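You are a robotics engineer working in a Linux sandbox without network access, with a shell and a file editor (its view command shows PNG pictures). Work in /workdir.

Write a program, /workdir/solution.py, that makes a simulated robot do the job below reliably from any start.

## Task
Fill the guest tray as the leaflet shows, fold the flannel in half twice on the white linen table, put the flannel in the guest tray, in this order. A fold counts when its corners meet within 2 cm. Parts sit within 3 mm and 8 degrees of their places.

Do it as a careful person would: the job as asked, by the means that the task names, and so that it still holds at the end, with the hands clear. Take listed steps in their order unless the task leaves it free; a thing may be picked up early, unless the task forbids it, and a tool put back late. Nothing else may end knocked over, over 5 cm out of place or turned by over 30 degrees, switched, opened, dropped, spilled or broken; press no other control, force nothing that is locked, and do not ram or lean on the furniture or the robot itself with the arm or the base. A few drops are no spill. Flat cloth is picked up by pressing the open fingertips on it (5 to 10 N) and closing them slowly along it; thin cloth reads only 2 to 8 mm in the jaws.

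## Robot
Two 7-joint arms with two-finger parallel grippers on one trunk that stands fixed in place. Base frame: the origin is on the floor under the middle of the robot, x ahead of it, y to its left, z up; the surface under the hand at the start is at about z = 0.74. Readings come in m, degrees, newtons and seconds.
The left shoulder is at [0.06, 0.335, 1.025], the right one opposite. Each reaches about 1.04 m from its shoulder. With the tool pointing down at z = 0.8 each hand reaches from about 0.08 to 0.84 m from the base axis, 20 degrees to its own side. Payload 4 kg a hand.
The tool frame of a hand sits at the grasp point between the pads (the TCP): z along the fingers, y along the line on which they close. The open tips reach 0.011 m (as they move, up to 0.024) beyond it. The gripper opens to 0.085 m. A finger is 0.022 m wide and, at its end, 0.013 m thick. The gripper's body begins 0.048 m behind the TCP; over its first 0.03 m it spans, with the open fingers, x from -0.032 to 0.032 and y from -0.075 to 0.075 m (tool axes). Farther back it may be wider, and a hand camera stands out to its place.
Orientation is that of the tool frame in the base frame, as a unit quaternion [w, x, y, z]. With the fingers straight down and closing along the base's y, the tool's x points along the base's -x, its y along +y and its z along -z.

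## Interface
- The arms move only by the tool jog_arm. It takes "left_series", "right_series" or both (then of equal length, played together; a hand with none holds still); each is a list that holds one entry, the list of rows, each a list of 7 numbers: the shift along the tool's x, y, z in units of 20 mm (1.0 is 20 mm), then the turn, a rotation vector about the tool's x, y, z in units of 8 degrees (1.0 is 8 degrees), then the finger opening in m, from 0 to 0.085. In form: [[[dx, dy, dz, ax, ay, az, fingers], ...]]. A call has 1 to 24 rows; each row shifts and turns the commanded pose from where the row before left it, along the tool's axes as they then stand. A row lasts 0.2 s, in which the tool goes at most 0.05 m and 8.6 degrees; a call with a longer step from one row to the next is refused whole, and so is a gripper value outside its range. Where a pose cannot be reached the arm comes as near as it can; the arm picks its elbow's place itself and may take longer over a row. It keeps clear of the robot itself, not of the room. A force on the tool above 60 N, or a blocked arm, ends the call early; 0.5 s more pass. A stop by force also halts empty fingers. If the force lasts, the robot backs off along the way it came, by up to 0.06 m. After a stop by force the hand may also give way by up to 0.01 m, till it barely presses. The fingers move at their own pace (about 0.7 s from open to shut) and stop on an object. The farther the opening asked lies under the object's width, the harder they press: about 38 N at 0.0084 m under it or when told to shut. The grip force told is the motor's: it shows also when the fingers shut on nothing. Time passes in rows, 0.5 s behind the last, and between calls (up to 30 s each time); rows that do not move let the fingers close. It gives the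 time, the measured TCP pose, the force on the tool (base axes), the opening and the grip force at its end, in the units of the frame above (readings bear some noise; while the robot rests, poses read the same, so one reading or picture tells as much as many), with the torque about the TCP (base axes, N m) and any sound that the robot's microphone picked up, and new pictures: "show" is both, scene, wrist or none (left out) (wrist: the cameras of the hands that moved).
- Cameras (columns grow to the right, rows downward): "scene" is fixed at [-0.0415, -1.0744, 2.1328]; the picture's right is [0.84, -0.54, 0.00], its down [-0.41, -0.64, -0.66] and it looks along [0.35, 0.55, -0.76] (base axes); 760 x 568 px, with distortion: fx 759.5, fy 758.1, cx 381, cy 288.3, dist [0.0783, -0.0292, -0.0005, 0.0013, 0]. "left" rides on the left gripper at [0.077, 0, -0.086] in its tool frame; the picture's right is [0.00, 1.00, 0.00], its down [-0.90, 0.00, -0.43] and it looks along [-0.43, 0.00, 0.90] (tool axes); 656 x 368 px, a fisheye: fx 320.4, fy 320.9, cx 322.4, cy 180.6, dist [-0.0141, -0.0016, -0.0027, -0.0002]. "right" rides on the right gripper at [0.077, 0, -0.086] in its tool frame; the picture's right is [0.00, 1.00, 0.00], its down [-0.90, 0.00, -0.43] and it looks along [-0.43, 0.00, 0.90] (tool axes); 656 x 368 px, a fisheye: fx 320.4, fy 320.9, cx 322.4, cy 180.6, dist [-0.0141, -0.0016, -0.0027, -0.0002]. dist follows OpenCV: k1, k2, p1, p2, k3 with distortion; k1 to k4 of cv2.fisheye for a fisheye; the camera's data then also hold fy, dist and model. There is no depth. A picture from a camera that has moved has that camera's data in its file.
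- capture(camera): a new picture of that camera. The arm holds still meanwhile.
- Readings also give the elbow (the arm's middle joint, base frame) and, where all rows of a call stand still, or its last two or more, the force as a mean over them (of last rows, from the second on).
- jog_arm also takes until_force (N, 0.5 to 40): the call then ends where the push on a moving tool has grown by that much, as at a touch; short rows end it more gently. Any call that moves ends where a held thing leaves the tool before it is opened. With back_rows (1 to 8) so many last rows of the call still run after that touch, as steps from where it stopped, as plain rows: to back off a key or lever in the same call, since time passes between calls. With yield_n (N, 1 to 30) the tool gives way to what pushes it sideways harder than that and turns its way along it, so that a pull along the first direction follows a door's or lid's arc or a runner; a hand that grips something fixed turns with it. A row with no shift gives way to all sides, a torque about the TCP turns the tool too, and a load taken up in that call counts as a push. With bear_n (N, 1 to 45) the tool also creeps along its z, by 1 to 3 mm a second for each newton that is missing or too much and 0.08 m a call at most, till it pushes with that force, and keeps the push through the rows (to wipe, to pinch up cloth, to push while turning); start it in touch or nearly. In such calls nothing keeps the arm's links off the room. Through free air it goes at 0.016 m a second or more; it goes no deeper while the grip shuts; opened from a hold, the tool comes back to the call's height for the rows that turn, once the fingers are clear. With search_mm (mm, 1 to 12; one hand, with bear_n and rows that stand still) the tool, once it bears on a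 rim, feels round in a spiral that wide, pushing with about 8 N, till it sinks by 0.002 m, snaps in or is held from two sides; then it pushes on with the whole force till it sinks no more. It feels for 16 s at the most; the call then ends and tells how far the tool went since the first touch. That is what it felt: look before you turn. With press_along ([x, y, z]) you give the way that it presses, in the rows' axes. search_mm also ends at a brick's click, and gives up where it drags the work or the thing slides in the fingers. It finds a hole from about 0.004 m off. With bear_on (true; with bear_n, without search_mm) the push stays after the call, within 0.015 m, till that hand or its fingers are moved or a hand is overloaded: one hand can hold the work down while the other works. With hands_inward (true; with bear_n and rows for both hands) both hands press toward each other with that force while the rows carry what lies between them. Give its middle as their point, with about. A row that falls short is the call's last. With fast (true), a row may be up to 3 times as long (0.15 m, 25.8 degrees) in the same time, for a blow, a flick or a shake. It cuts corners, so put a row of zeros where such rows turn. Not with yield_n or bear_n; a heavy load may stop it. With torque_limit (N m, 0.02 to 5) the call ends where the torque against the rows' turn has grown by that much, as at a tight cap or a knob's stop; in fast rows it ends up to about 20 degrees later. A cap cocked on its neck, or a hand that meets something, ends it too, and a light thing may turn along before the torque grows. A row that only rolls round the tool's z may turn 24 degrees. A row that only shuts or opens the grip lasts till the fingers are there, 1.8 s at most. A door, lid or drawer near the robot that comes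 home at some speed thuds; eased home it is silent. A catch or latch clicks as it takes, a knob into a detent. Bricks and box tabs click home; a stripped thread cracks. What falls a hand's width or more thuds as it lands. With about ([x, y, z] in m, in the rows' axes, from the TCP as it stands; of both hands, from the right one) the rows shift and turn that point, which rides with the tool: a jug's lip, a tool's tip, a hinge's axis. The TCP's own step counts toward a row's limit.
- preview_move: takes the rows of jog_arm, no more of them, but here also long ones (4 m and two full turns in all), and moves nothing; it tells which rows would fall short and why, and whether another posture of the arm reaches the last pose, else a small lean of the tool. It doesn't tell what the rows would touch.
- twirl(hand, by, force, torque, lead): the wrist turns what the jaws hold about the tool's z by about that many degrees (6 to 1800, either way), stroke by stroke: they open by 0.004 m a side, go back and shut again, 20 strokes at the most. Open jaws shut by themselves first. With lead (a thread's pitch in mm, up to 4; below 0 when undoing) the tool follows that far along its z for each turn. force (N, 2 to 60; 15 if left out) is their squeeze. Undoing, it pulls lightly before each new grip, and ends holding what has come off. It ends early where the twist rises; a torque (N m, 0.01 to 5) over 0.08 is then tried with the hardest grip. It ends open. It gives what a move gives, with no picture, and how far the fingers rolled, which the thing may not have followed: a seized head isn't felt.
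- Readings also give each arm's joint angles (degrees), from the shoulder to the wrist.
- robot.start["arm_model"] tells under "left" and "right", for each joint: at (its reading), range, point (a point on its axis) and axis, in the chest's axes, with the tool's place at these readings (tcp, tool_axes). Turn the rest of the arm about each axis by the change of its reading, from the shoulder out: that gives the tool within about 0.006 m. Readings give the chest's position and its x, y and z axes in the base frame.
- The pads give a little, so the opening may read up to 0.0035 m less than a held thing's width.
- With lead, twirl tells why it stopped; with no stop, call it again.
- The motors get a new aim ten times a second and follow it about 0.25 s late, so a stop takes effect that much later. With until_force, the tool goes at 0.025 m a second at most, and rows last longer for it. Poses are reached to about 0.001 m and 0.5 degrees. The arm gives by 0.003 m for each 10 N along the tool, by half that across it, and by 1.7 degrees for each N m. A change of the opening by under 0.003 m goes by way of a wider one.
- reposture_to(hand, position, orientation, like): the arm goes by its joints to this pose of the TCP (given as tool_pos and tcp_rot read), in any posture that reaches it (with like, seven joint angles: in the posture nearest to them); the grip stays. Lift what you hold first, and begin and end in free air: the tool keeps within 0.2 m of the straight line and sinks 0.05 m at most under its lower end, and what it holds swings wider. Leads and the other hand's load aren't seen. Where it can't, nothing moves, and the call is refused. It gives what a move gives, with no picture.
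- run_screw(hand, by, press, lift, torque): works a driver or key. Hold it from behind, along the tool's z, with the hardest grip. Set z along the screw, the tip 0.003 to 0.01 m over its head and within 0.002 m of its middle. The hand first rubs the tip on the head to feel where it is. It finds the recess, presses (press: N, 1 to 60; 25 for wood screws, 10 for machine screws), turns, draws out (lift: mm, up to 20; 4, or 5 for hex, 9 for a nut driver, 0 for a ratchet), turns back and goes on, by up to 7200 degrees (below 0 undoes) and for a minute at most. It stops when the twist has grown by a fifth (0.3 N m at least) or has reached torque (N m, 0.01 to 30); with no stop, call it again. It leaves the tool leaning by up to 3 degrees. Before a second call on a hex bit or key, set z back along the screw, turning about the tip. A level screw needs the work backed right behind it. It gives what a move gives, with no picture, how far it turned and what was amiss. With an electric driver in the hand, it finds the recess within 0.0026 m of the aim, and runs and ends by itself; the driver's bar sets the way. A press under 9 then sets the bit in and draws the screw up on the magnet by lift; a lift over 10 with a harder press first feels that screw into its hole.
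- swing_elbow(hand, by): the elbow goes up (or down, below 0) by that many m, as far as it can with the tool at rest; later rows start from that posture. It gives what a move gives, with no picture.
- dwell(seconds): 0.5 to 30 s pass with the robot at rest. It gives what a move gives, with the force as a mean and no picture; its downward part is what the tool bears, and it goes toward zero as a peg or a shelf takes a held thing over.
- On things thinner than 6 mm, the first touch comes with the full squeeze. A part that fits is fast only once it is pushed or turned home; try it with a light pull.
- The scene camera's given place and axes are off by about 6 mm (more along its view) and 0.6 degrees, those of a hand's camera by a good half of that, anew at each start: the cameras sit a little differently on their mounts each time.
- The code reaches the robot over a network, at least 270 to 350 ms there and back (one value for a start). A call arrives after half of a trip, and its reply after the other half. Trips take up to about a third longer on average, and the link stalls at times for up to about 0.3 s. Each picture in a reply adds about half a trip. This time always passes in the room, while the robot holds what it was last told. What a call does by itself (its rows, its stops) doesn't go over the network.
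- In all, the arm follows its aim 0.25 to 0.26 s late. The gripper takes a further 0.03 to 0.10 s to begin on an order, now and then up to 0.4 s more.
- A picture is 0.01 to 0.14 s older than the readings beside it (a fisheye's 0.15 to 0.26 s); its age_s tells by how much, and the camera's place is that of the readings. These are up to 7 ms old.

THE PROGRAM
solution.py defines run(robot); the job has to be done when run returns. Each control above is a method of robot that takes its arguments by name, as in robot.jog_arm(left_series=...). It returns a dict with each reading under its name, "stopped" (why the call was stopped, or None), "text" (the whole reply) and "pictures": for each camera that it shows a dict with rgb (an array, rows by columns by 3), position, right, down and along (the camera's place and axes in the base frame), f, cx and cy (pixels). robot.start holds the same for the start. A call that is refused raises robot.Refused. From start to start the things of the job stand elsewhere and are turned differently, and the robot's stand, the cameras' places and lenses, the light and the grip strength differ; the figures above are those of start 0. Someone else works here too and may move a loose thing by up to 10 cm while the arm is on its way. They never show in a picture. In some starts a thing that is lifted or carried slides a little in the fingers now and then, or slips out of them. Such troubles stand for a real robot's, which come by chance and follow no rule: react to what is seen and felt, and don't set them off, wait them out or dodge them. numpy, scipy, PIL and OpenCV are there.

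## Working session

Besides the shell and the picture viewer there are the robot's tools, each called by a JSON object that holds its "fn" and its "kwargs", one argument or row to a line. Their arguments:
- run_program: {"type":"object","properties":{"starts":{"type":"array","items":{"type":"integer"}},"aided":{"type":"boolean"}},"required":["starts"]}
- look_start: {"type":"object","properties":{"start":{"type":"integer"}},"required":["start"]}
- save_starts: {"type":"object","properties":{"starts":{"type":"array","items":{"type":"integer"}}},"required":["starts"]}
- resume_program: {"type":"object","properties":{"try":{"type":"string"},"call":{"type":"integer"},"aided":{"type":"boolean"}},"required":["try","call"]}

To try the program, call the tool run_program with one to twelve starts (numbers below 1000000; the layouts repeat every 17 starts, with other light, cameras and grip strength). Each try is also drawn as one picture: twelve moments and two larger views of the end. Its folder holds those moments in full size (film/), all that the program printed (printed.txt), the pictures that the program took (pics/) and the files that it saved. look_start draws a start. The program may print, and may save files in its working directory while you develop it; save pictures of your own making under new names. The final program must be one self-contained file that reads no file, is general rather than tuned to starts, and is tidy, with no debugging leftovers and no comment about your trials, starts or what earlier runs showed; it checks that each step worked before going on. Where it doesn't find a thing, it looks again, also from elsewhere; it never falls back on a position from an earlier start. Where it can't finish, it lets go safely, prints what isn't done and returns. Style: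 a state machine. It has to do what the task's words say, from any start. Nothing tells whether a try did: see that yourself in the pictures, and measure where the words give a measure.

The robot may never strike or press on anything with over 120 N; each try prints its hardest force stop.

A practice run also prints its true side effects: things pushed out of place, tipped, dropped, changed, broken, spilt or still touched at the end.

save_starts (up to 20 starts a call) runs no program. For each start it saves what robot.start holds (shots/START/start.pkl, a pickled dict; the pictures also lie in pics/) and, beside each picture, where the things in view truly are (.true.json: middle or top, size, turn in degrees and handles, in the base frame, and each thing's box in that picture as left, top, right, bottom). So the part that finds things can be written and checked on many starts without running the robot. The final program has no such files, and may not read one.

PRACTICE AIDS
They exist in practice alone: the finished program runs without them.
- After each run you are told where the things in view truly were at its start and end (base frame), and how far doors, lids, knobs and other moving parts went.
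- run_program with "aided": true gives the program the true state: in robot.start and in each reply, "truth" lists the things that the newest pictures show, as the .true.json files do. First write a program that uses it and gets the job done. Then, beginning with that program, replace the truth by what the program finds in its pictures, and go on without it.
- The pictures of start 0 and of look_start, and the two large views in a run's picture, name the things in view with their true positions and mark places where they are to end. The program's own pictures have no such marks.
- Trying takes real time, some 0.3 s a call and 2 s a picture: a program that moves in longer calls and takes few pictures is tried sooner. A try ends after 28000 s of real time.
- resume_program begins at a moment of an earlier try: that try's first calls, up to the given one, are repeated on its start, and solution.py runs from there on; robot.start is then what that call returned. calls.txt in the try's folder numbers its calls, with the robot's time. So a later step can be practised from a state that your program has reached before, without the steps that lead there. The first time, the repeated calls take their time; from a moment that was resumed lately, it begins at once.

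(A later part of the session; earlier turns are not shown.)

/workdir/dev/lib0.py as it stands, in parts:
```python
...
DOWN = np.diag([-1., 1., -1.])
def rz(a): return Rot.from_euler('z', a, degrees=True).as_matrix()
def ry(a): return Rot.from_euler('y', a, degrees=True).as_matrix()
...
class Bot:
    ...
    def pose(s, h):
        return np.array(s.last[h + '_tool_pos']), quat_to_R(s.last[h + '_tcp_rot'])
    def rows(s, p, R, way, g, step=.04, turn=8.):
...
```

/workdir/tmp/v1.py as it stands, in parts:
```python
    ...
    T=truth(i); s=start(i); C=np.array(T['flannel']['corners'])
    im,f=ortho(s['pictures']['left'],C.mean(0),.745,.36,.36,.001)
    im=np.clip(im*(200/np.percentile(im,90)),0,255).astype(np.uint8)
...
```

View /workdir/tmp/a.png

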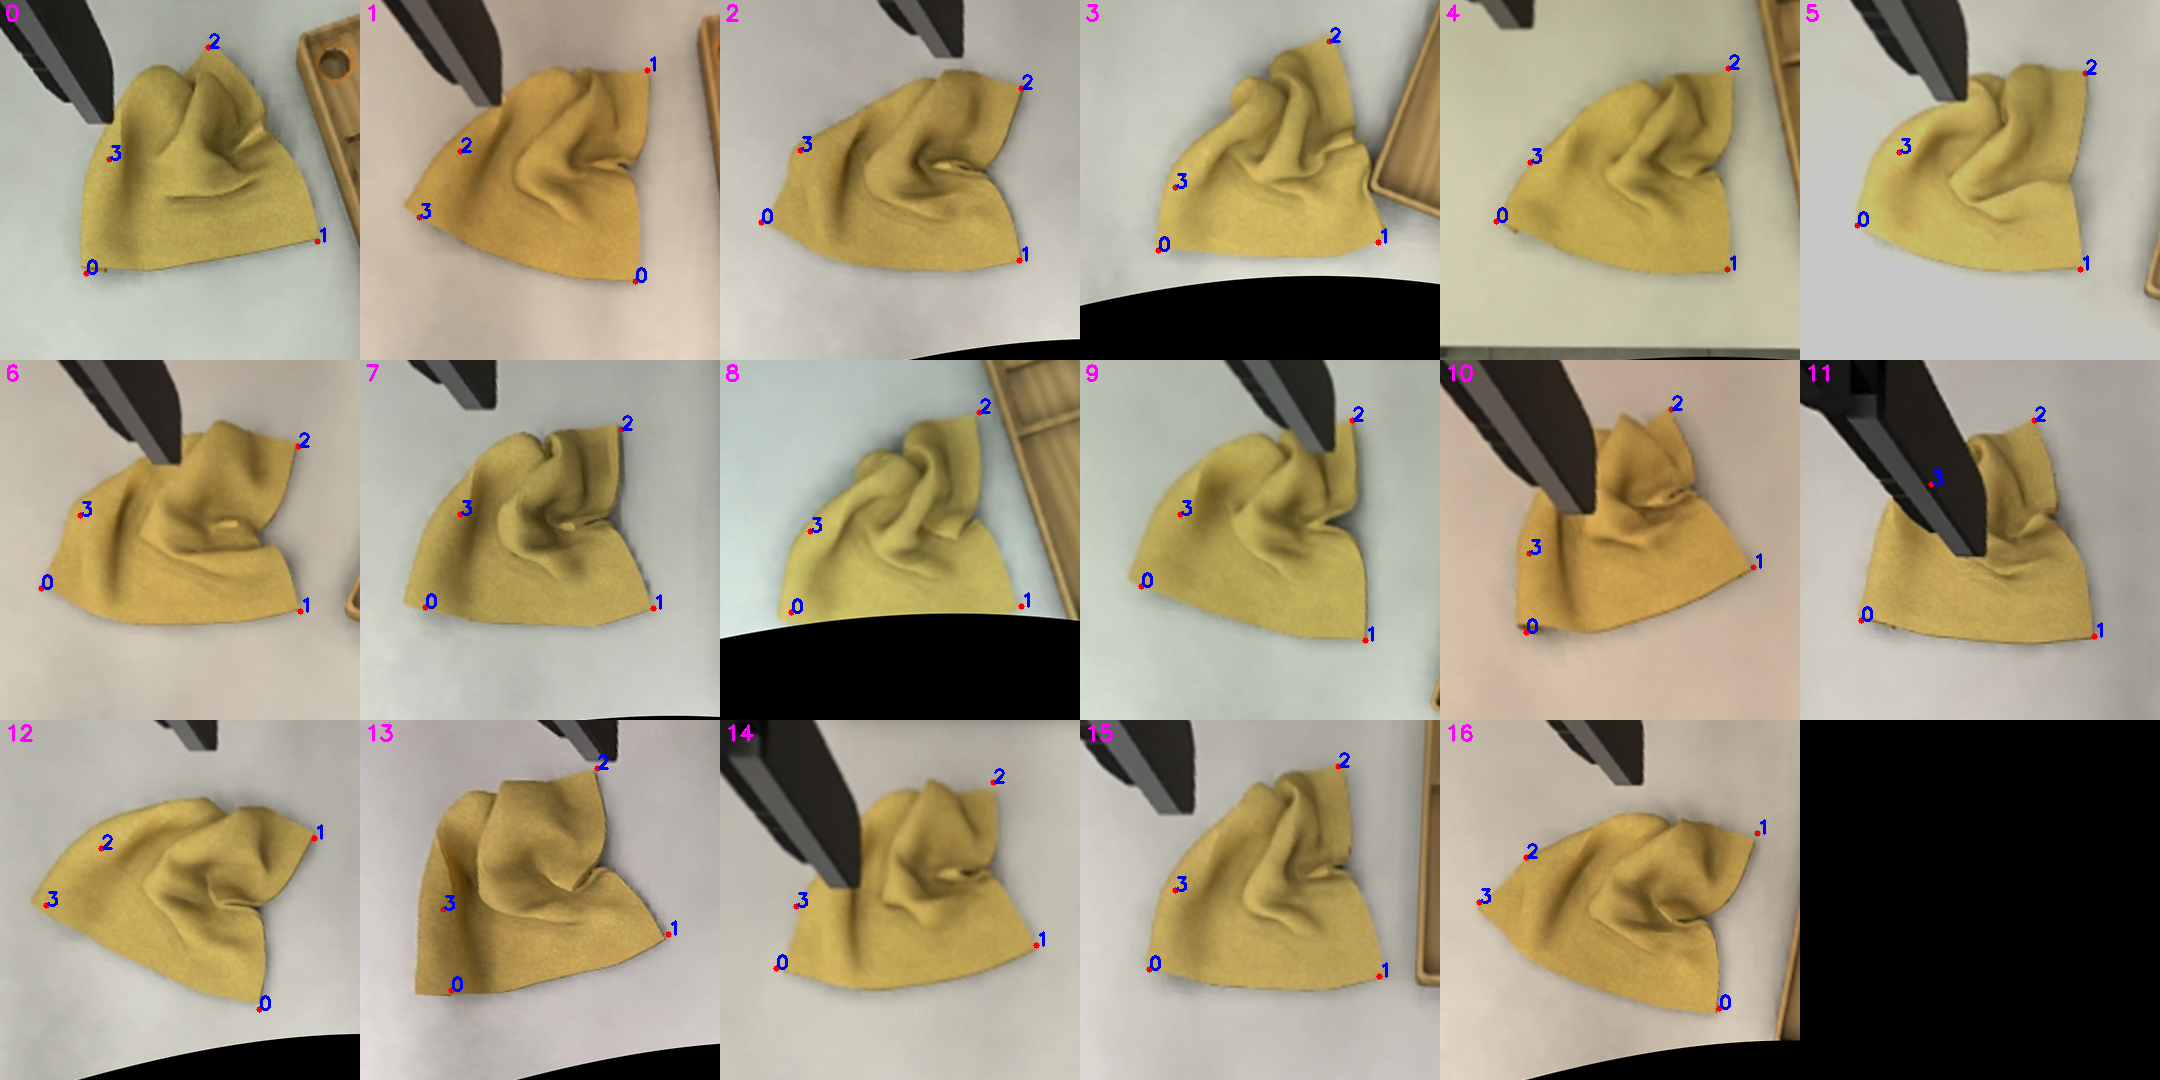

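```bash
cd /workdir; cat >> dev/lib0.py <<'E'

def tool(close_dir, tilt=0.):
    """x axis (camera side) toward azimuth close_dir-90...; see yaw: azimuth of the tool's x"""
def T(xaz, tilt=0., taz=None):
    "tool pointing down, its x (camera side) toward azimuth xaz; fingers then leaned by tilt toward azimuth taz"
    R = rz(xaz - 180) @ DOWN
    taz = xaz if taz is None else taz
    ax = np.array([np.sin(np.radians(taz)), -np.cos(np.radians(taz)), 0])
    return Rot.from_rotvec(ax * np.radians(tilt)).as_matrix() @ R

def go2(s, ways, step=.04, turn=8., show='none', **kw):
    hs = list(ways); st = {h: s.pose(h) for h in hs}; rows = {h: [] for h in hs}
    for k in range(len(ways[hs[0]])):
        n = 1
        for h in hs:
            p, R = st[h]; w = ways[h][k]
            n = max(n, int(np.ceil(max(np.linalg.norm(np.array(w[0]) - p) / step, np.degrees(Rot.from_matrix(R.T @ w[1]).magnitude()) / turn) - 1e-9)))
        for h in hs:
            p, R = st[h]; w = ways[h][k]
            if len(w) > 2: s.grip[h] = w[2]
            rv = Rot.from_matrix(R.T @ w[1]).as_rotvec(); d = (np.array(w[0]) - p) / n
            for i in range(n):
                rows[h].append([float(v) for v in [*(R.T @ d / .02), *(np.degrees(rv) / n / 8), s.grip[h]]])
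                R = R @ Rot.from_rotvec(rv / n).as_matrix()
            st[h] = (np.array(w[0], float), R)
    N = len(rows[hs[0]])
    for i in range(0, N, 24):
        last = i + 24 >= N
        s.last = s.r.jog_arm(**{h + '_series': [rows[h][i:i + 24]] for h in hs}, **({'show': show} if last and show != 'none' else {}), **kw)
        if s.last['stopped']: print('stopped', s.last['stopped']); break
    for h in hs: s.say(h, ways[h][-1])
    s.cloth()
    return s.last
def say(s, h, w=None):
    p, R = s.pose(h)
    e = '' if w is None else 'err %s rot %.1f' % (((p - w[0]) * 1000).round(1), np.degrees(Rot.from_matrix(R.T @ w[1]).magnitude()))
    print('t %.1f %s at %s %s F %s gap %.4f gf %.0f q %s' % (s.last['t'], h, p.round(4), e, s.last[h + '_contact_force'], s.last[h + '_finger_gap'], s.last[h + '_gripper_force'], np.round(s.last[h + '_joint angles']).astype(int)))
def things(r):
    t = r.get('truth') or []
    if isinstance(t, dict): t = t['things']
    return {x['name'] + ('_top' if 'top' in x else ''): x for x in t}
def cloth(s, r=None):
    f = things(r or s.last).get('flannel')
    if f: print('    cloth', f['corners'], f['top_z']); s.C = np.array(f['corners'])
def raw(s, rows, **kw):
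    s.last = s.r.jog_arm(**{h + '_series': [[[float(v) for v in x] for x in r]] for h, r in rows.items()}, **kw)
    for h, r in rows.items(): s.grip[h] = r[-1][6]; s.say(h)
    if s.last['stopped']: print('stopped', s.last['stopped'])
    s.cloth()
    return s.last
Bot.go2 = go2; Bot.say = say; Bot.cloth = cloth; Bot.raw = raw
E
cat dev/lib0.py - > solution.py <<'E'

def run(robot):
    b = Bot(robot)
    b.cloth(robot.start); C = b.C
    A, B = C[1], C[2]
    # drift test
    for i in range(3): b.raw({'left': [[0] * 6 + [.085]] * 2})
    for i in range(2): b.raw({'left': [[0, 0, .05, 0, 0, 0, .085]] * 1})
    # corner B: edge AB runs ~ along x; close along y
    RL = T(0)
    pB = np.array([B[0] - .018, B[1] + .008, .80])
    b.go2({'left': [([.6, .22, .95], T(90)), (pB, RL, .04)]}, show='both')
    b.go2({'left': [(pB - [0, 0, .03], RL)]})
    b.go2({'left': [(pB - [0, 0, .05], RL)]}, until_force=3)
    b.raw({'left': [[0] * 6 + [.04]] * 3}, bear_n=7, show='both')
    r = b.raw({'left': [[0] * 6 + [g] for g in np.linspace(.036, 0, 10)] + [[0] * 7] * 2}, bear_n=7, show='both')
    print(r['text'])
    p, R = b.pose('left')
    b.go2({'left': [(p + [0, 0, .05], RL)]}, step=.015, show='both')
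    b.go2({'left': [(p + [-.1, .1, .40], RL)]}, step=.025, show='both')
    b.go2({'left': [(p + [-.1, .1, .40], RL)]}, step=.025, show='both')
E
```

```text
(no output)
```

{"fn": "run_program", "kwargs": {
  "starts": [14],
  "aided": true
}}

```text
start 14: the program ran to its end; ended at 22 s after 13 calls; force stops 0; side effects: none; picture: runs/004_start14/film.png
truly, at the start (base frame, m): guest tray middle [0.588, -0.033, 0.754], turned -90.0 degrees; guest soap dish middle [0.39, -0.198, 0.753], turned -8.0 degrees; guest soap middle [0.428, -0.448, 0.751], turned -154.0 degrees; rinsing tumbler middle [0.63, -0.338, 0.783], turned -85.0 degrees; cotton pad jar middle [0.748, -0.402, 0.763], turned 24.0 degrees; jar lid middle [0.48, -0.204, 0.755], turned -6.0 degrees; small shampoo bottle middle [0.627, -0.259, 0.78], turned 81.0 degrees; small conditioner bottle middle [0.528, -0.364, 0.78], turned 97.0 degrees; small lotion bottle middle [0.412, -0.337, 0.78], turned -82.0 degrees; flannel middle [0.63, 0.277, 0.755]; white linen table top [0.685, 0.05, 0.74], turned 90.0 degrees; guest tray top [0.507, -0.034, 0.746], turned -90.0 degrees
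truly, at the end (base frame, m): guest tray middle [0.588, -0.033, 0.754], turned -90.0 degrees; guest soap dish middle [0.39, -0.198, 0.753], turned -8.0 degrees; guest soap middle [0.428, -0.448, 0.751], turned -154.0 degrees; rinsing tumbler middle [0.63, -0.338, 0.783], turned -85.0 degrees; cotton pad jar middle [0.748, -0.402, 0.763], turned 24.0 degrees; jar lid middle [0.48, -0.204, 0.755], turned -6.0 degrees; small shampoo bottle middle [0.627, -0.259, 0.78], turned 81.0 degrees; small conditioner bottle middle [0.528, -0.364, 0.78], turned 97.0 degrees; small lotion bottle middle [0.412, -0.337, 0.78], turned -82.0 degrees; flannel middle [0.63, 0.277, 0.755]; white linen table top [0.685, 0.05, 0.74], turned 90.0 degrees; guest tray top [0.507, -0.034, 0.746], turned -90.0 degrees; guest tray leaflet middle [0.911, 0.155, 0.873], turned -91.0 degrees
0.0399 gf 0 q [ -16   74 -115   77   79  117  176]
    cloth [[0.542, 0.413, 0.743], [0.566, 0.153, 0.743], [0.729, 0.196, 0.743], [0.605, 0.393, 0.745]] 0.795
t 11.6 left at [0.5477 0.1997 0.9832] err [-163.3   -4.3  233.2] rot 117.1 F [-0.4, 1.0, 0.7] gap 0.0399 gf 0 q [ -16   74 -115   78   79  117  175]
    cloth [[0.542, 0.413, 0.743], [0.566, 0.153, 0.743], [0.729, 0.196, 0.743], [0.605, 0.393, 0.745]] 0.795
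t 13.2 left at [0.5476 0.1996 0.9742]  F [1.6, -0.9, 0.2] gap 0.0399 gf 0 q [ -16   75 -114   79   79  116  175]
    cloth [[0.542, 0.413, 0.743], [0.566, 0.153, 0.743], [0.729, 0.196, 0.743], [0.605, 0.393, 0.745]] 0.795
t 17.7 left at [0.5479 0.1992 0.927 ]  F [-0.8, 0.9, 0.2] gap 0.0000 gf 22 q [ -18   79 -111   84   81  112  174]
    cloth [[0.542, 0.413, 0.743], [0.566, 0.153, 0.743], [0.729, 0.196, 0.743], [0.605, 0.393, 0.745]] 0.795
t: 17.7
left_tool_pos: [0.5479, 0.1992, 0.927]
left_tcp_rot: [0.002, 0.524, 0.852, 0.004]
left_contact_force: [-0.8, 0.9, 0.2]
left_mean force: [-0.05, 0.01, -0.14]
left_wrist_torque: [0.01, 0.0, 0.0]
left_finger_gap: 0.0
left_gripper_force: 21.6
left_joint angles: [-17.9, 78.8, -111.4, 83.8, 81.0, 112.2, 173.5]
left_elbow: [0.4474, 0.4715, 1.1099]
right_tool_pos: [0.4666, -0.2788, 1.0146]
right_tcp_rot: [0.0, 0.0, 1.0, 0.0]
right_contact_force: [-0.1, 0.6, 0.1]
right_mean force: [0.12, -0.03, 0.23]
right_wrist_torque: [-0.02, 0.02, 0.0]
right_finger_gap: 0.0851
right_gripper_force: 0.1
right_joint angles: [-39.0, 34.3, -75.5, 92.5, 33.6, 79.8, 139.7]
right_elbow: [0.2347, -0.4842, 1.3744]
left joints allow a turn about the tool's z of: [0.0, -360.0]
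chest position: [0.0001, -0.0, 1.0248]
chest axes: [[1.0, 0.0, 0.0], [0.0, 1.0, 0.0], [0.0, 0.0, 1.0]]
t 19.0 left at [0.5468 0.1991 0.9287] err [ -1.1  -0.1 -48.3] rot 113.9 F [0.9, 0.4, 0.6] gap 0.0000 gf 21 q [ -16   82 -117   84   85  118  175]
    cloth [[0.542, 0.413, 0.743], [0.566, 0.153, 0.743], [0.729, 0.196, 0.743], [0.605, 0.393, 0.745]] 0.795
t 20.4 left at [0.5464 0.1987 0.9292] err [  98.5 -100.5 -397.8] rot 113.9 F [-0.5, -0.1, 0.3] gap 0.0000 gf 21 q [ -16   82 -117   84   85  118  175]
    cloth [[0.542, 0.413, 0.743], [0.566, 0.153, 0.743], [0.729, 0.196, 0.743], [0.605, 0.393, 0.745]] 0.795
t 21.8 left at [0.5448 0.1997 0.9311] err [  96.9  -99.5 -395.9] rot 113.4 F [0.2, 0.1, 0.3] gap 0.0000 gf 21 q [ -16   82 -117   84   85  118  175]
    cloth [[0.542, 0.413, 0.743], [0.566, 0.153, 0.743], [0.729, 0.196, 0.743], [0.605, 0.393, 0.745]] 0.795
```

```bash
cd /workdir; ls runs/*/pics | tail -40 | grep png | tr '\n' ' '
```

```text
011_right.png 012_right.png 014_right.png 015_scene.png 000_left.png 000_right.png 000_scene.png 007_left.png 007_scene.png 010_left.png 010_scene.png 011_left.png 011_scene.png 012_left.png 012_scene.png 013_left.png 013_scene.png 014_left.png 014_scene.png 
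```

```bash
cd /workdir; head -12 runs/004_start14/printed.txt | grep -v cloth; sed -i 's/\[.6, .22, .95\], T(90)/[.6, .22, .95], T(270)/; /drift test/,+2d' solution.py
```

```text
t 1.1 left at [0.4321 0.1571 1.0699]  F [-0.1, -0.3, -0.7] gap 0.0854 gf 0 q [ -4  18 -40  85  12  81 144]
t 2.4 left at [0.4321 0.1573 1.07  ]  F [0.0, 0.5, -0.7] gap 0.0854 gf 0 q [ -4  18 -40  85  12  81 144]
t 3.6 left at [0.4321 0.1573 1.0699]  F [-0.1, 0.8, -0.6] gap 0.0854 gf 0 q [ -4  18 -40  85  12  81 144]
t 4.6 left at [0.4321 0.1575 1.0689]  F [-0.1, 0.6, -0.7] gap 0.0854 gf 0 q [ -4  18 -40  85  12  81 144]
t 5.7 left at [0.4322 0.1574 1.0679]  F [0.4, 0.7, 0.0] gap 0.0854 gf 0 q [ -4  18 -40  85  12  81 144]
t 8.7 left at [0.5485 0.2008 0.9854] err [-162.5   -3.2  185.4] rot 117.3 F [0.0, 0.0, -0.8] gap 0.0854 gf 0 q [ -16   74 -115   77   79  117  175]
```

{"fn": "run_program", "kwargs": {
  "starts": [14],
  "aided": true
}}

```text
start 14: the program ran to its end; ended at 25 s after 8 calls; force stops 0; side effects: guest flannel is still touched; picture: runs/005_start14/film.png
truly, at the start (base frame, m): guest tray middle [0.588, -0.033, 0.754], turned -90.0 degrees; guest soap dish middle [0.39, -0.198, 0.753], turned -8.0 degrees; guest soap middle [0.428, -0.448, 0.751], turned -154.0 degrees; rinsing tumbler middle [0.63, -0.338, 0.783], turned -85.0 degrees; cotton pad jar middle [0.748, -0.402, 0.763], turned 24.0 degrees; jar lid middle [0.48, -0.204, 0.755], turned -6.0 degrees; small shampoo bottle middle [0.627, -0.259, 0.78], turned 81.0 degrees; small conditioner bottle middle [0.528, -0.364, 0.78], turned 97.0 degrees; small lotion bottle middle [0.412, -0.337, 0.78], turned -82.0 degrees; flannel middle [0.63, 0.277, 0.755]; white linen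 table top [0.685, 0.05, 0.74], turned 90.0 degrees; guest tray top [0.507, -0.034, 0.746], turned -90.0 degrees
truly, at the end (base frame, m): guest tray middle [0.588, -0.033, 0.754], turned -90.0 degrees; guest soap dish middle [0.39, -0.198, 0.753], turned -8.0 degrees; guest soap middle [0.428, -0.448, 0.751], turned -154.0 degrees; rinsing tumbler middle [0.63, -0.338, 0.783], turned -85.0 degrees; cotton pad jar middle [0.748, -0.402, 0.763], turned 24.0 degrees; jar lid middle [0.48, -0.204, 0.755], turned -6.0 degrees; small shampoo bottle middle [0.627, -0.259, 0.78], turned 81.0 degrees; small conditioner bottle middle [0.528, -0.364, 0.78], turned 97.0 degrees; small lotion bottle middle [0.412, -0.337, 0.78], turned -82.0 degrees; flannel middle [0.606, 0.305, 0.965]; white linen table top [0.685, 0.05, 0.74], turned 90.0 degrees; guest tray top [0.507, -0.034, 0.746], turned -90.0 degrees
, 0.413, 0.743], [0.566, 0.153, 0.743], [0.729, 0.197, 0.748], [0.605, 0.393, 0.745]] 0.793
stopped stopped in row 1 (left hand): the force on the tool changed by as much as was asked; the commanded pose now lies on the row's line, as far along as the tool got
t 9.2 left at [0.7123 0.2039 0.7667] err [ 1.3 -0.1 16.7] rot 0.3 F [-0.9, -0.9, 1.7] gap 0.0403 gf 0 q [14 64  7 51 -7 65 -7]
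    cloth [[0.542, 0.413, 0.743], [0.566, 0.153, 0.743], [0.729, 0.197, 0.748], [0.605, 0.393, 0.745]] 0.791
t 10.8 left at [0.7119 0.2037 0.7656]  F [-0.2, 1.2, 5.8] gap 0.0403 gf 1 q [14 64  7 51 -7 65 -8]
    cloth [[0.542, 0.413, 0.743], [0.566, 0.153, 0.743], [0.729, 0.197, 0.747], [0.605, 0.393, 0.745]] 0.79
t 16.2 left at [0.7132 0.205  0.7675]  F [0.5, 1.1, 6.7] gap 0.0034 gf 16 q [14 64  7 51 -7 65 -7]
    cloth [[0.542, 0.413, 0.743], [0.566, 0.153, 0.743], [0.736, 0.205, 0.745], [0.605, 0.393, 0.745]] 0.789
t: 16.2
left_tool_pos: [0.7132, 0.205, 0.7675]
left_tcp_rot: [-0.002, 1.0, 0.0, 0.004]
left_contact_force: [0.5, 1.1, 6.7]
left_mean force: [0.01, 1.51, 7.11]
left_wrist_torque: [0.07, 0.0, 0.02]
left_finger_gap: 0.0034
left_gripper_force: 15.6
left_joint angles: [13.5, 63.9, 7.2, 51.1, -6.9, 65.0, -7.4]
left_elbow: [0.4288, 0.2489, 1.2123]
right_tool_pos: [0.4666, -0.2787, 1.0147]
right_tcp_rot: [0.0, 0.0, 1.0, 0.0]
right_contact_force: [0.1, -0.5, 0.0]
right_mean force: [-0.12, -0.02, 0.05]
right_wrist_torque: [-0.02, -0.01, 0.02]
right_finger_gap: 0.0851
right_gripper_force: 0.1
right_joint angles: [-39.0, 34.3, -75.5, 92.5, 33.6, 79.8, 139.7]
right_elbow: [0.2347, -0.4842, 1.3744]
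left joints allow a turn about the tool's z of: [200.0, -190.0]
chest position: [0.0, -0.0, 1.0248]
chest axes: [[1.0, 0.0, 0.0002], [0.0, 1.0, 0.0], [-0.0002, 0.0, 1.0]]
t 18.9 left at [0.7115 0.2038 0.8099] err [-1.7 -1.2 -7.6] rot 0.5 F [0.8, 0.2, -0.4] gap 0.0027 gf 26 q [13 61  7 48 -7 71 -8]
    cloth [[0.542, 0.413, 0.743], [0.565, 0.153, 0.743], [0.734, 0.204, 0.787], [0.605, 0.393, 0.745]] 0.796
t 23.4 left at [0.6117 0.3052 1.1665] err [-1.5  0.2 -1. ] rot 0.2 F [0.2, 0.4, -1.3] gap 0.0027 gf 26 q [  4  38   7  29  -5 113  -1]
    cloth [[0.532, 0.278, 0.882], [0.614, 0.198, 0.943], [0.662, 0.33, 0.863], [0.622, 0.362, 0.828]] 1.153
t 24.8 left at [0.6135 0.306  1.1674] err [ 0.3  1.  -0.1] rot 0.2 F [-0.3, -0.8, 0.5] gap 0.0027 gf 26 q [  4  39   7  27  -5 114  -1]
    cloth [[0.532, 0.283, 0.883], [0.62, 0.206, 0.942], [0.673, 0.33, 0.866], [0.565, 0.343, 0.812]] 1.154
```

```bash
cd /workdir; cat > dev/show.py <<'E'
import sys,glob,cv2,numpy as np
# show.py run out ncols scale pattern...
d=sorted(glob.glob('/workdir/runs/%s*'%sys.argv[1]))[-1]
n=int(sys.argv[3]); sc=float(sys.argv[4]); fs=[]
for p in sys.argv[5:]: fs+=sorted(glob.glob(d+'/'+(p if '/' in p else 'pics/'+p)+'.png')+glob.glob(d+'/'+(p if '/' in p else 'pics/'+p)+'.jpg'))
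ims=[cv2.imread(f) for f in fs]
H=max(i.shape[0] for i in ims);W=max(i.shape[1] for i in ims)
out=[]
for f,i in zip(fs,ims):
    o=np.zeros((H,W,3),np.uint8); o[:i.shape[0],:i.shape[1]]=np.clip(i*min(2.5,210/max(1,np.percentile(i,95))),0,255)
    o=cv2.resize(o,None,fx=sc,fy=sc,interpolation=cv2.INTER_AREA if sc<1 else cv2.INTER_CUBIC)
    cv2.putText(o,f.split('/')[-1][:-4],(3,14),0,.5,(0,0,255),1); out.append(o)
out+=[np.zeros_like(out[0])]*(-len(out)%n)
cv2.imwrite('/workdir/tmp/%s.png'%sys.argv[2],np.vstack([np.hstack(out[i:i+n]) for i in range(0,len(out),n)]))
print(len(fs),'pictures')
E
python3 dev/show.py 005 a 3 0.8 '0*_scene'; python3 dev/show.py 005 b 3 1 '0*_left'; grep -v '^left\|^right\|^chest' runs/005*/printed.txt
```

```text
7 pictures
7 pictures
    cloth [[0.542, 0.413, 0.743], [0.566, 0.153, 0.743], [0.729, 0.196, 0.743], [0.605, 0.393, 0.745]] 0.795
t 5.6 left at [0.7108 0.2037 0.7995] err [-0.2 -0.3 -0.5] rot 0.1 F [0.0, 0.2, 0.5] gap 0.0402 gf 0 q [14 62  7 50 -7 69 -8]
    cloth [[0.542, 0.413, 0.743], [0.566, 0.153, 0.743], [0.729, 0.196, 0.743], [0.605, 0.393, 0.745]] 0.794
t 7.7 left at [0.7116 0.2044 0.7711] err [0.6 0.4 1.1] rot 0.3 F [-0.4, -1.2, -0.3] gap 0.0402 gf 0 q [13 64  7 51 -7 65 -7]
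    cloth [[0.542, 0.413, 0.743], [0.566, 0.153, 0.743], [0.729, 0.197, 0.748], [0.605, 0.393, 0.745]] 0.793
stopped stopped in row 1 (left hand): the force on the tool changed by as much as was asked; the commanded pose now lies on the row's line, as far along as the tool got
t 9.2 left at [0.7123 0.2039 0.7667] err [ 1.3 -0.1 16.7] rot 0.3 F [-0.9, -0.9, 1.7] gap 0.0403 gf 0 q [14 64  7 51 -7 65 -7]
    cloth [[0.542, 0.413, 0.743], [0.566, 0.153, 0.743], [0.729, 0.197, 0.748], [0.605, 0.393, 0.745]] 0.791
t 10.8 left at [0.7119 0.2037 0.7656]  F [-0.2, 1.2, 5.8] gap 0.0403 gf 1 q [14 64  7 51 -7 65 -8]
    cloth [[0.542, 0.413, 0.743], [0.566, 0.153, 0.743], [0.729, 0.197, 0.747], [0.605, 0.393, 0.745]] 0.79
t 16.2 left at [0.7132 0.205  0.7675]  F [0.5, 1.1, 6.7] gap 0.0034 gf 16 q [14 64  7 51 -7 65 -7]
    cloth [[0.542, 0.413, 0.743], [0.566, 0.153, 0.743], [0.736, 0.205, 0.745], [0.605, 0.393, 0.745]] 0.789
t: 16.2
t 18.9 left at [0.7115 0.2038 0.8099] err [-1.7 -1.2 -7.6] rot 0.5 F [0.8, 0.2, -0.4] gap 0.0027 gf 26 q [13 61  7 48 -7 71 -8]
    cloth [[0.542, 0.413, 0.743], [0.565, 0.153, 0.743], [0.734, 0.204, 0.787], [0.605, 0.393, 0.745]] 0.796
t 23.4 left at [0.6117 0.3052 1.1665] err [-1.5  0.2 -1. ] rot 0.2 F [0.2, 0.4, -1.3] gap 0.0027 gf 26 q [  4  38   7  29  -5 113  -1]
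    cloth [[0.532, 0.278, 0.882], [0.614, 0.198, 0.943], [0.662, 0.33, 0.863], [0.622, 0.362, 0.828]] 1.153
t 24.8 left at [0.6135 0.306  1.1674] err [ 0.3  1.  -0.1] rot 0.2 F [-0.3, -0.8, 0.5] gap 0.0027 gf 26 q [  4  39   7  27  -5 114  -1]
    cloth [[0.532, 0.283, 0.883], [0.62, 0.206, 0.942], [0.673, 0.33, 0.866], [0.565, 0.343, 0.812]] 1.154
```

View /workdir/tmp/a.png

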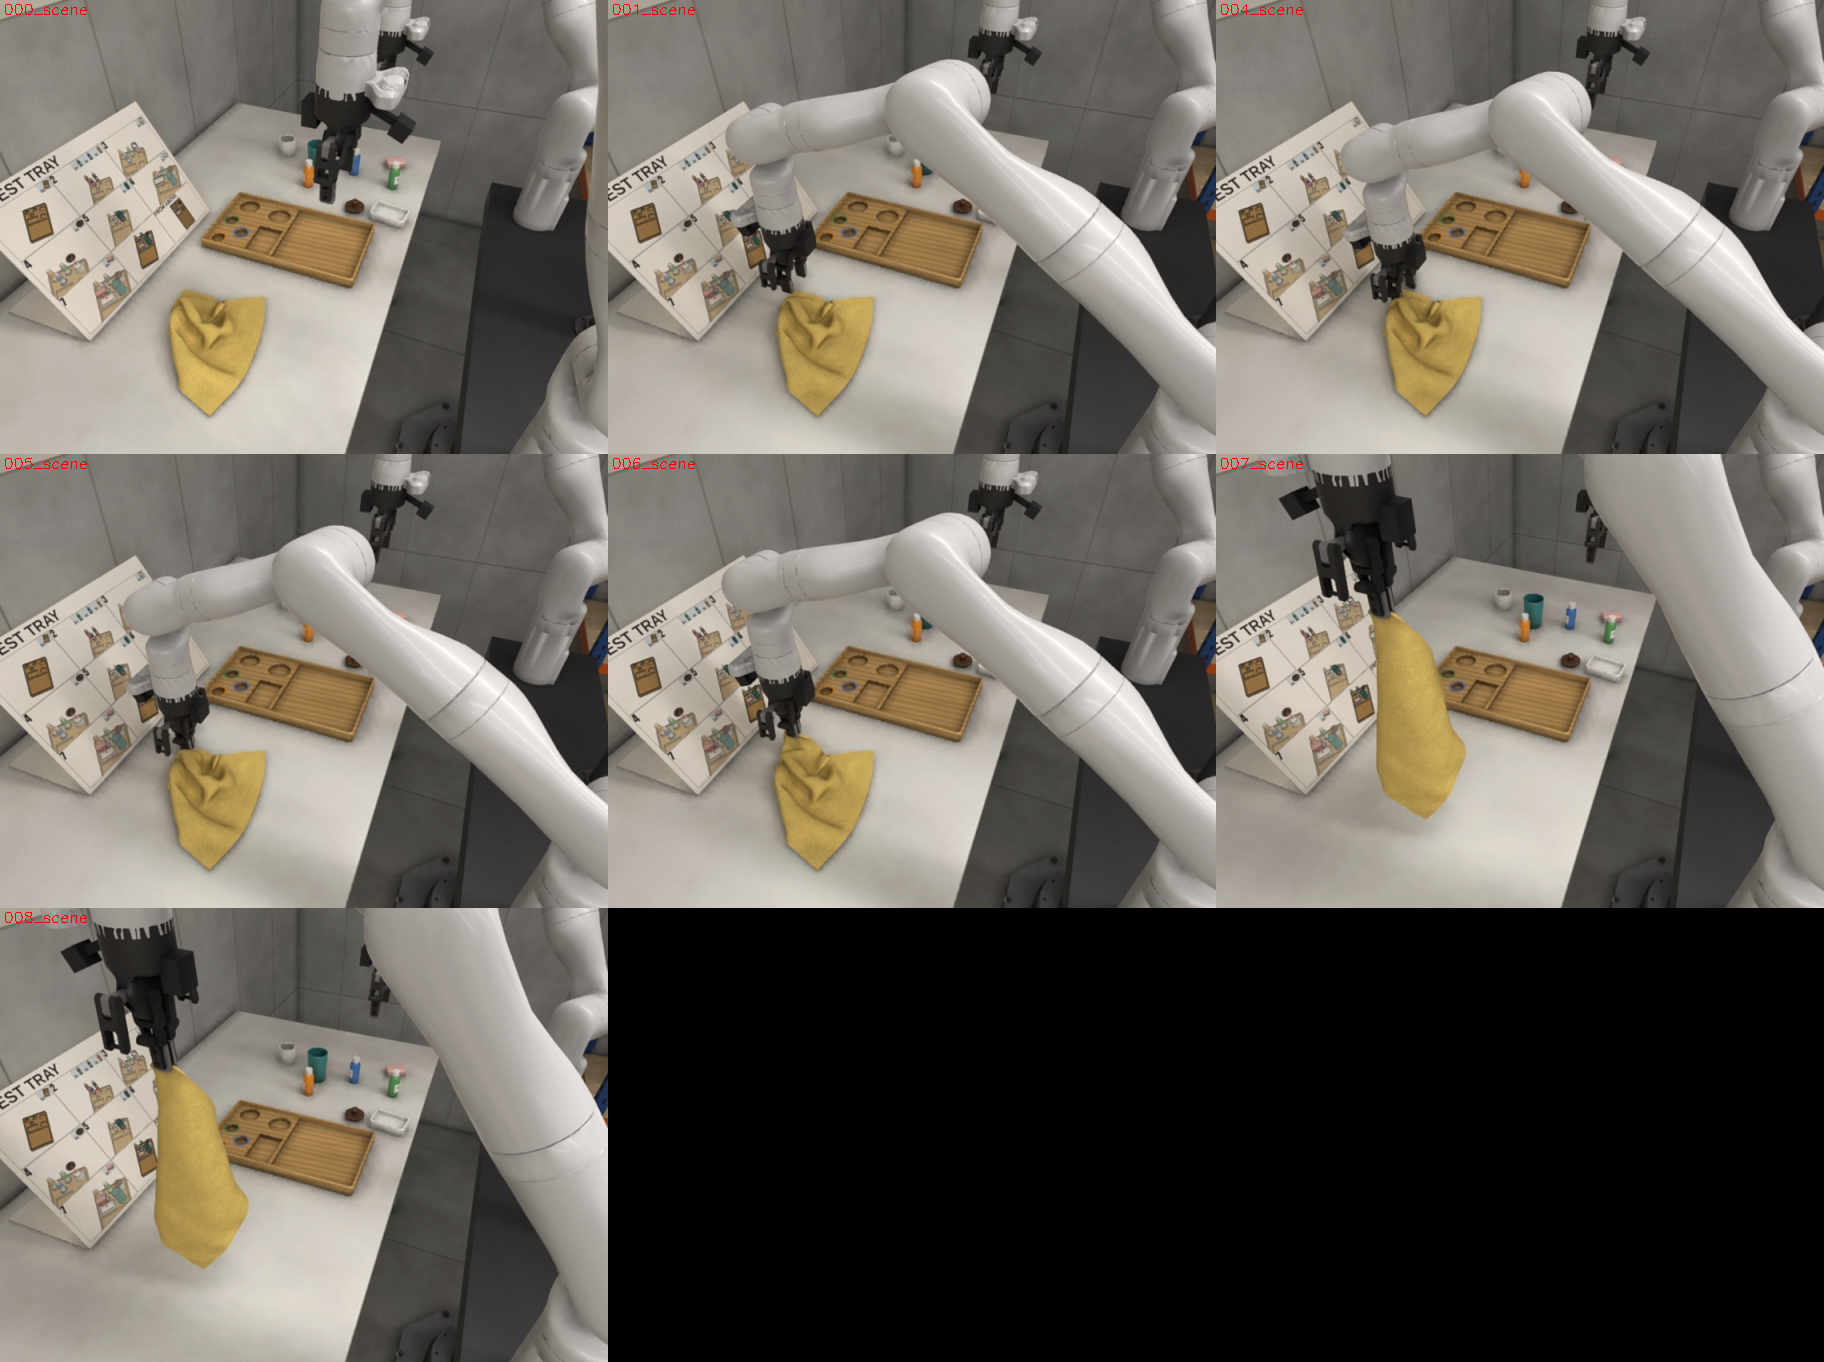

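View /workdir/tmp/b.png

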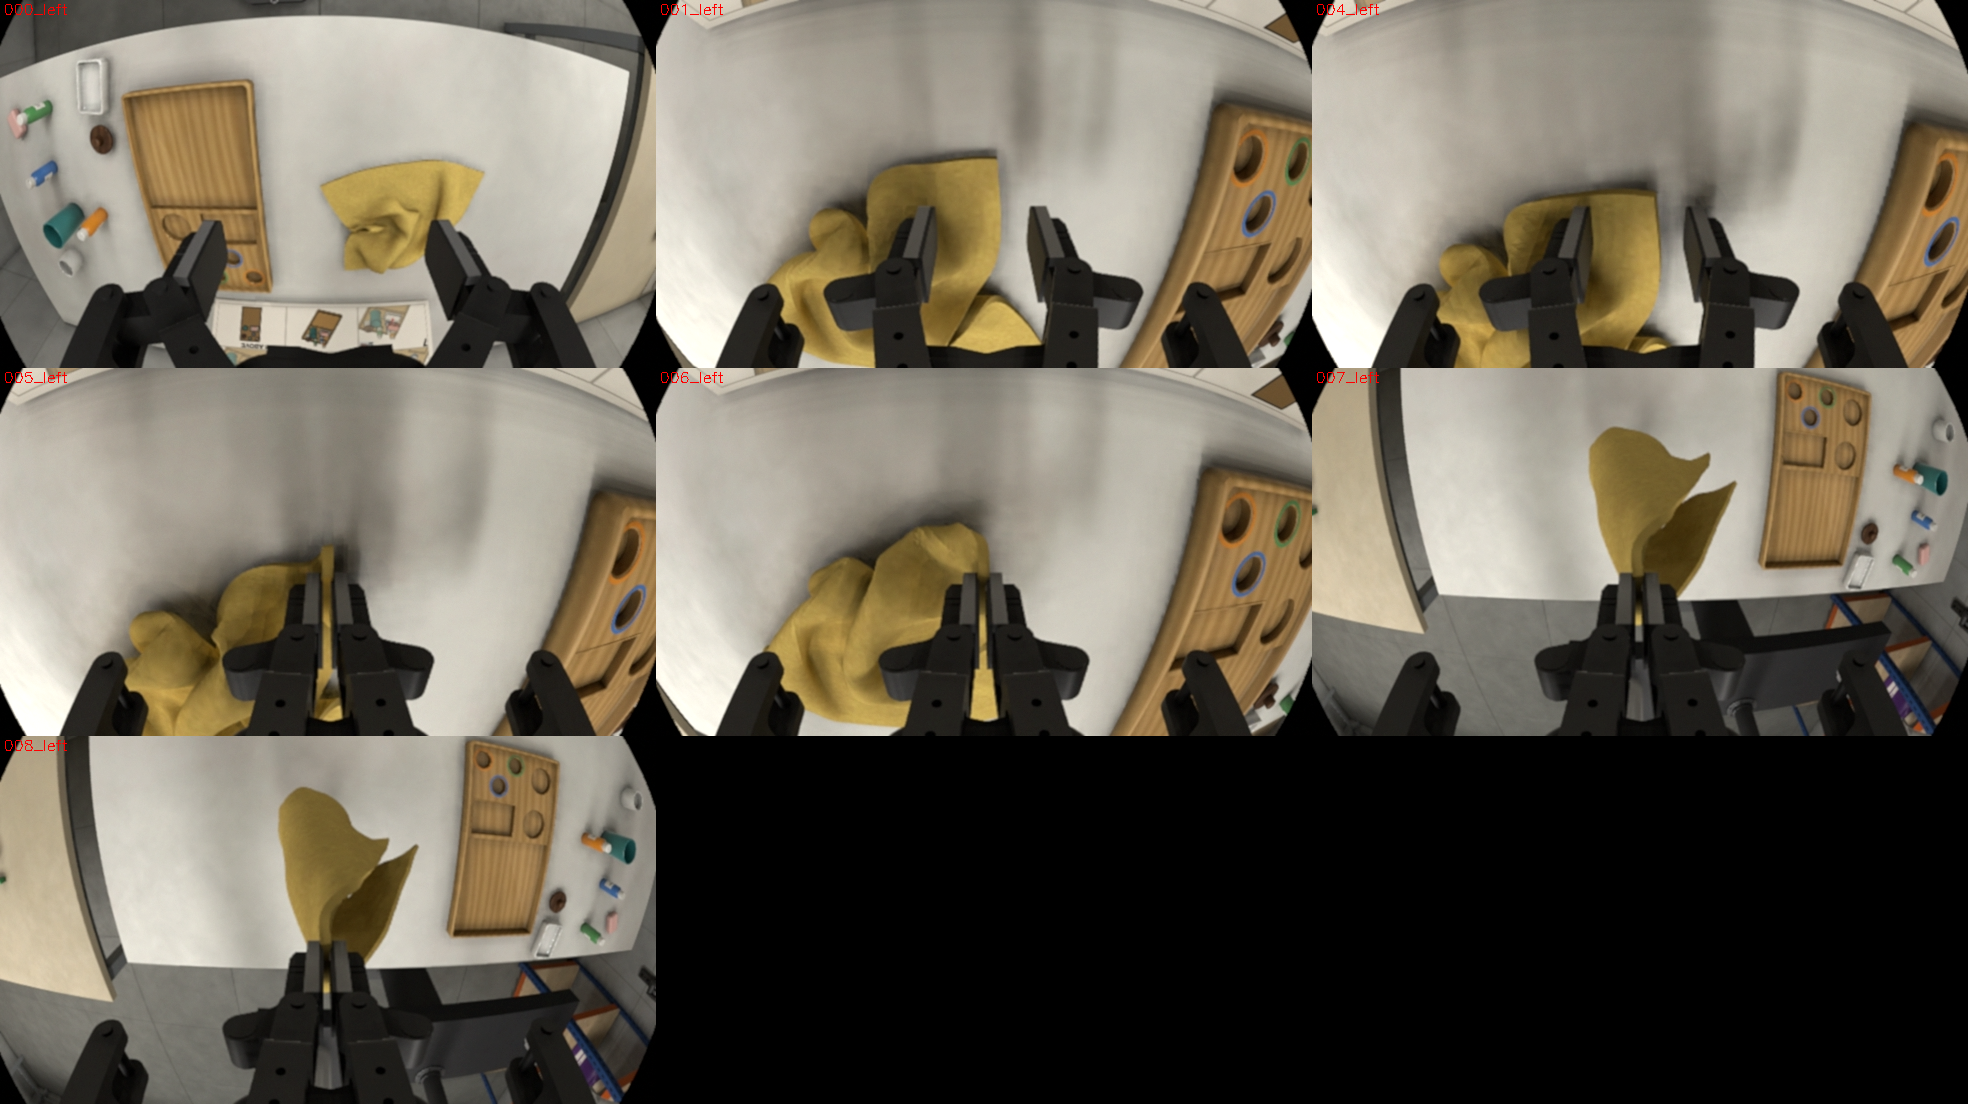

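```bash
cd /workdir; cat >> dev/lib0.py <<'E'

def az(v): return np.degrees(np.arctan2(v[1], v[0]))
def uv(a): return np.array([np.cos(np.radians(a)), np.sin(np.radians(a)), 0.])
UP = np.array([0, 0, 1.])
TIP = .024
def tcp(tip, R): return np.array(tip) - TIP * R[:, 2]
def pinch(s, h, tip, R, opening=.04, f=7, show='none', n=10):
    tip = np.array([tip[0], tip[1], .74])
    s.go2({h: [(tcp(tip + UP * .06, R), R, opening), (tcp(tip + UP * .018, R), R)]})
    s.go2({h: [(tcp(tip - UP * .01, R), R)]}, until_force=3, step=.01)
    pa = [float(v) for v in R.T @ -UP]
    s.raw({h: [[0] * 6 + [opening]] * 2 + [[0] * 6 + [g] for g in np.linspace(opening, 0, n + 1)[1:]] + [[0] * 7] * 2}, bear_n=f, press_along=pa, show=show)
    p, R1 = s.pose(h)
    s.go2({h: [(p + UP * .012, R)]})
Bot.pinch = pinch
E
cat dev/lib0.py - > solution.py <<'E'

def run(robot):
    b = Bot(robot)
    b.cloth(robot.start); C = b.C
    A, Cc = C[1], C[0]
    # right hand on A, left on C
    aR, aL = 106, 80
    RR, RL = T(aR, 20), T(aL)
    b.go2({'left': [([.5, .35, 1.0], T(270)), ([.52, .42, .95], T(0)), ([.52, .42, .9], RL, .04)], 'right': [([.46, -.2, 1.0], T(140)), ([.48, -.05, .95], T(110, 10)), ([.52, .1, .9], RR, .04)]})
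    b.pinch('right', A + uv(aR) * .015 + uv(aR - 90) * .008, RR, show='wrist')
    b.pinch('left', Cc - uv(aL) * .018 + uv(aL - 90) * .008, RL, show='wrist')
    yc = .30; w = .12
    RR, RL = T(90, 20), T(90)
    RRu = ry(-30) @ RR; RLu = ry(-30) @ RL
    def both(x, z, rr, rl, w=w): return {'right': [(tcp([x, yc - w, z], rr), rr)], 'left': [(tcp([x, yc + w, z], rl), rl)]}
    b.go2(both(.56, .85, RR, RL), step=.02, show='scene')
    b.go2(both(.62, 1.06, RRu, RLu), step=.02, show='scene')
    b.go2(both(.62, 1.06, RRu, RLu, .125), step=.02, show='both')
    b.go2(both(.66, 1.04, RRu, RLu, .125), step=.02, show='scene')
    b.go2(both(.53, .89, ry(-15) @ RR, ry(-15) @ RL, .125), step=.02, show='scene')
    b.go2(both(.42, .76, RR, RL, .125), step=.02, show='scene')
    b.go2(both(.38, .75, RR, RL, .125), step=.02, show='both')
    b.raw({'left': [[0] * 6 + [.04]] * 3, 'right': [[0] * 6 + [.04]] * 3}, show='both')
    b.go2(both(.37, .85, RR, RL, .125), step=.02, show='scene')
    b.go2({'left': [([.54, .30, 1.0], T(0, 20), .085)], 'right': [([.4, -.1, .95], T(90), .085)]}, show='both')
E
```

```text
(no output)
```

{"fn": "run_program", "kwargs": {
  "starts": [14],
  "aided": true
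}}

```text
start 14: the program ran to its end; ended at 55 s after 20 calls; force stops 0; side effects: none; picture: runs/006_start14/film.png
truly, at the start (base frame, m): guest tray middle [0.588, -0.033, 0.754], turned -90.0 degrees; guest soap dish middle [0.39, -0.198, 0.753], turned -8.0 degrees; guest soap middle [0.428, -0.448, 0.751], turned -154.0 degrees; rinsing tumbler middle [0.63, -0.338, 0.783], turned -85.0 degrees; cotton pad jar middle [0.748, -0.402, 0.763], turned 24.0 degrees; jar lid middle [0.48, -0.204, 0.755], turned -6.0 degrees; small shampoo bottle middle [0.627, -0.259, 0.78], turned 81.0 degrees; small conditioner bottle middle [0.528, -0.364, 0.78], turned 97.0 degrees; small lotion bottle middle [0.412, -0.337, 0.78], turned -82.0 degrees; flannel middle [0.63, 0.277, 0.755]; white linen table top [0.685, 0.05, 0.74], turned 90.0 degrees; guest tray top [0.507, -0.034, 0.746], turned -90.0 degrees
truly, at the end (base frame, m): guest tray middle [0.588, -0.033, 0.754], turned -90.0 degrees; guest soap dish middle [0.39, -0.198, 0.753], turned -8.0 degrees; guest soap middle [0.428, -0.448, 0.751], turned -154.0 degrees; rinsing tumbler middle [0.63, -0.338, 0.783], turned -85.0 degrees; cotton pad jar middle [0.748, -0.402, 0.763], turned 24.0 degrees; jar lid middle [0.48, -0.204, 0.755], turned -6.0 degrees; small shampoo bottle middle [0.627, -0.259, 0.78], turned 81.0 degrees; small conditioner bottle middle [0.528, -0.364, 0.78], turned 97.0 degrees; small lotion bottle middle [0.412, -0.337, 0.78], turned -82.0 degrees; flannel middle [0.494, 0.315, 0.744]; white linen table top [0.685, 0.05, 0.74], turned 90.0 degrees; guest tray top [0.507, -0.034, 0.746], turned -90.0 degrees; guest tray leaflet middle [0.911, 0.155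, 0.873], turned -91.0 degrees
0 gf 16 q [ 28  45 -32  54  34  53  38]
t 36.3 left at [0.6481 0.423  1.0604] err [ 0.1 -2.  -0.4] rot 0.2 F [0.2, -5.4, 0.2] gap 0.0026 gf 26 q [  6  20  25  88 -23  46 -62]
    cloth [[0.656, 0.443, 1.047], [0.66, 0.162, 1.039], [0.697, 0.184, 0.804], [0.67, 0.444, 0.803]] 1.047
t 39.9 right at [0.525  0.1674 0.9121] err [0.8 0.6 0.3] rot 0.3 F [-0.1, 7.2, -0.3] gap 0.0025 gf 26 q [ 28  45 -32  77  30  40  26]
t 39.9 left at [0.5242 0.4257 0.9129] err [ 0.4  0.7 -0.3] rot 0.5 F [1.0, -7.1, -0.1] gap 0.0026 gf 26 q [  4  22  24 110 -23  37 -56]
    cloth [[0.528, 0.446, 0.897], [0.532, 0.163, 0.888], [0.642, 0.181, 0.754], [0.637, 0.449, 0.743]] 0.897
t 42.7 right at [0.4209 0.1678 0.7831] err [0.9 1.  0.5] rot 0.5 F [-0.5, 6.3, 0.7] gap 0.0020 gf 26 q [ 29  54 -33  87  26  30  23]
t 42.7 left at [0.4194 0.4262 0.7844] err [-0.6  1.2  0.4] rot 0.3 F [0.9, -7.0, 0.3] gap 0.0026 gf 26 q [  0  34  21 121 -24  29 -51]
    cloth [[0.419, 0.446, 0.768], [0.421, 0.163, 0.757], [0.634, 0.182, 0.755], [0.63, 0.45, 0.753]] 0.768
t 44.3 right at [0.3807 0.1665 0.774 ] err [ 0.7 -0.3  1.4] rot 0.3 F [0.1, 6.8, 0.8] gap 0.0020 gf 26 q [ 32  52 -31  93  26  25  19]
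t 44.3 left at [0.3798 0.4252 0.7743] err [-0.2  0.2  0.3] rot 0.3 F [0.5, -7.4, -0.7] gap 0.0026 gf 26 q [ -4  33  18 128 -26  23 -47]
    cloth [[0.38, 0.445, 0.758], [0.381, 0.162, 0.748], [0.606, 0.181, 0.743], [0.608, 0.449, 0.745]] 0.758
t 48.1 left at [0.3793 0.4233 0.7745]  F [-0.5, -0.3, 1.0] gap 0.0402 gf 0 q [ -4  33  17 128 -27  23 -46]
t 48.1 right at [0.3819 0.1702 0.7751]  F [-0.6, -0.6, -0.1] gap 0.0399 gf 0 q [ 32  52 -31  93  26  25  19]
    cloth [[0.363, 0.441, 0.743], [0.363, 0.184, 0.745], [0.606, 0.181, 0.743], [0.608, 0.45, 0.744]] 0.756
t 50.7 right at [0.3695 0.1608 0.8689] err [-0.5 -6.  -3.7] rot 1.3 F [-0.1, 0.9, -0.2] gap 0.0399 gf 0 q [ 30  43 -37  91  21  38  20]
t 50.7 left at [0.3699 0.4281 0.8734] err [-0.1  3.1 -0.6] rot 1.0 F [0.6, 0.1, -1.1] gap 0.0402 gf 0 q [  8  18  31 124 -13  40 -58]
    cloth [[0.363, 0.441, 0.743], [0.363, 0.184, 0.745], [0.606, 0.181, 0.743], [0.608, 0.45, 0.744]] 0.756
t 54.1 left at [0.5409 0.2995 1.0002] err [ 0.9 -0.5  0.2] rot 0.4 F [-0.2, -0.4, -1.1] gap 0.0851 gf 0 q [ 13  13  10 104  -1  43  -3]
t 54.1 right at [ 0.3996 -0.1008  0.9501] err [-0.4 -0.8  0.1] rot 0.1 F [0.5, -0.1, -0.2] gap 0.0853 gf 0 q [  6  24 -39 100  17  61  39]
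    cloth [[0.363, 0.441, 0.743], [0.363, 0.184, 0.745], [0.606, 0.181, 0.743], [0.608, 0.45, 0.744]] 0.756
```

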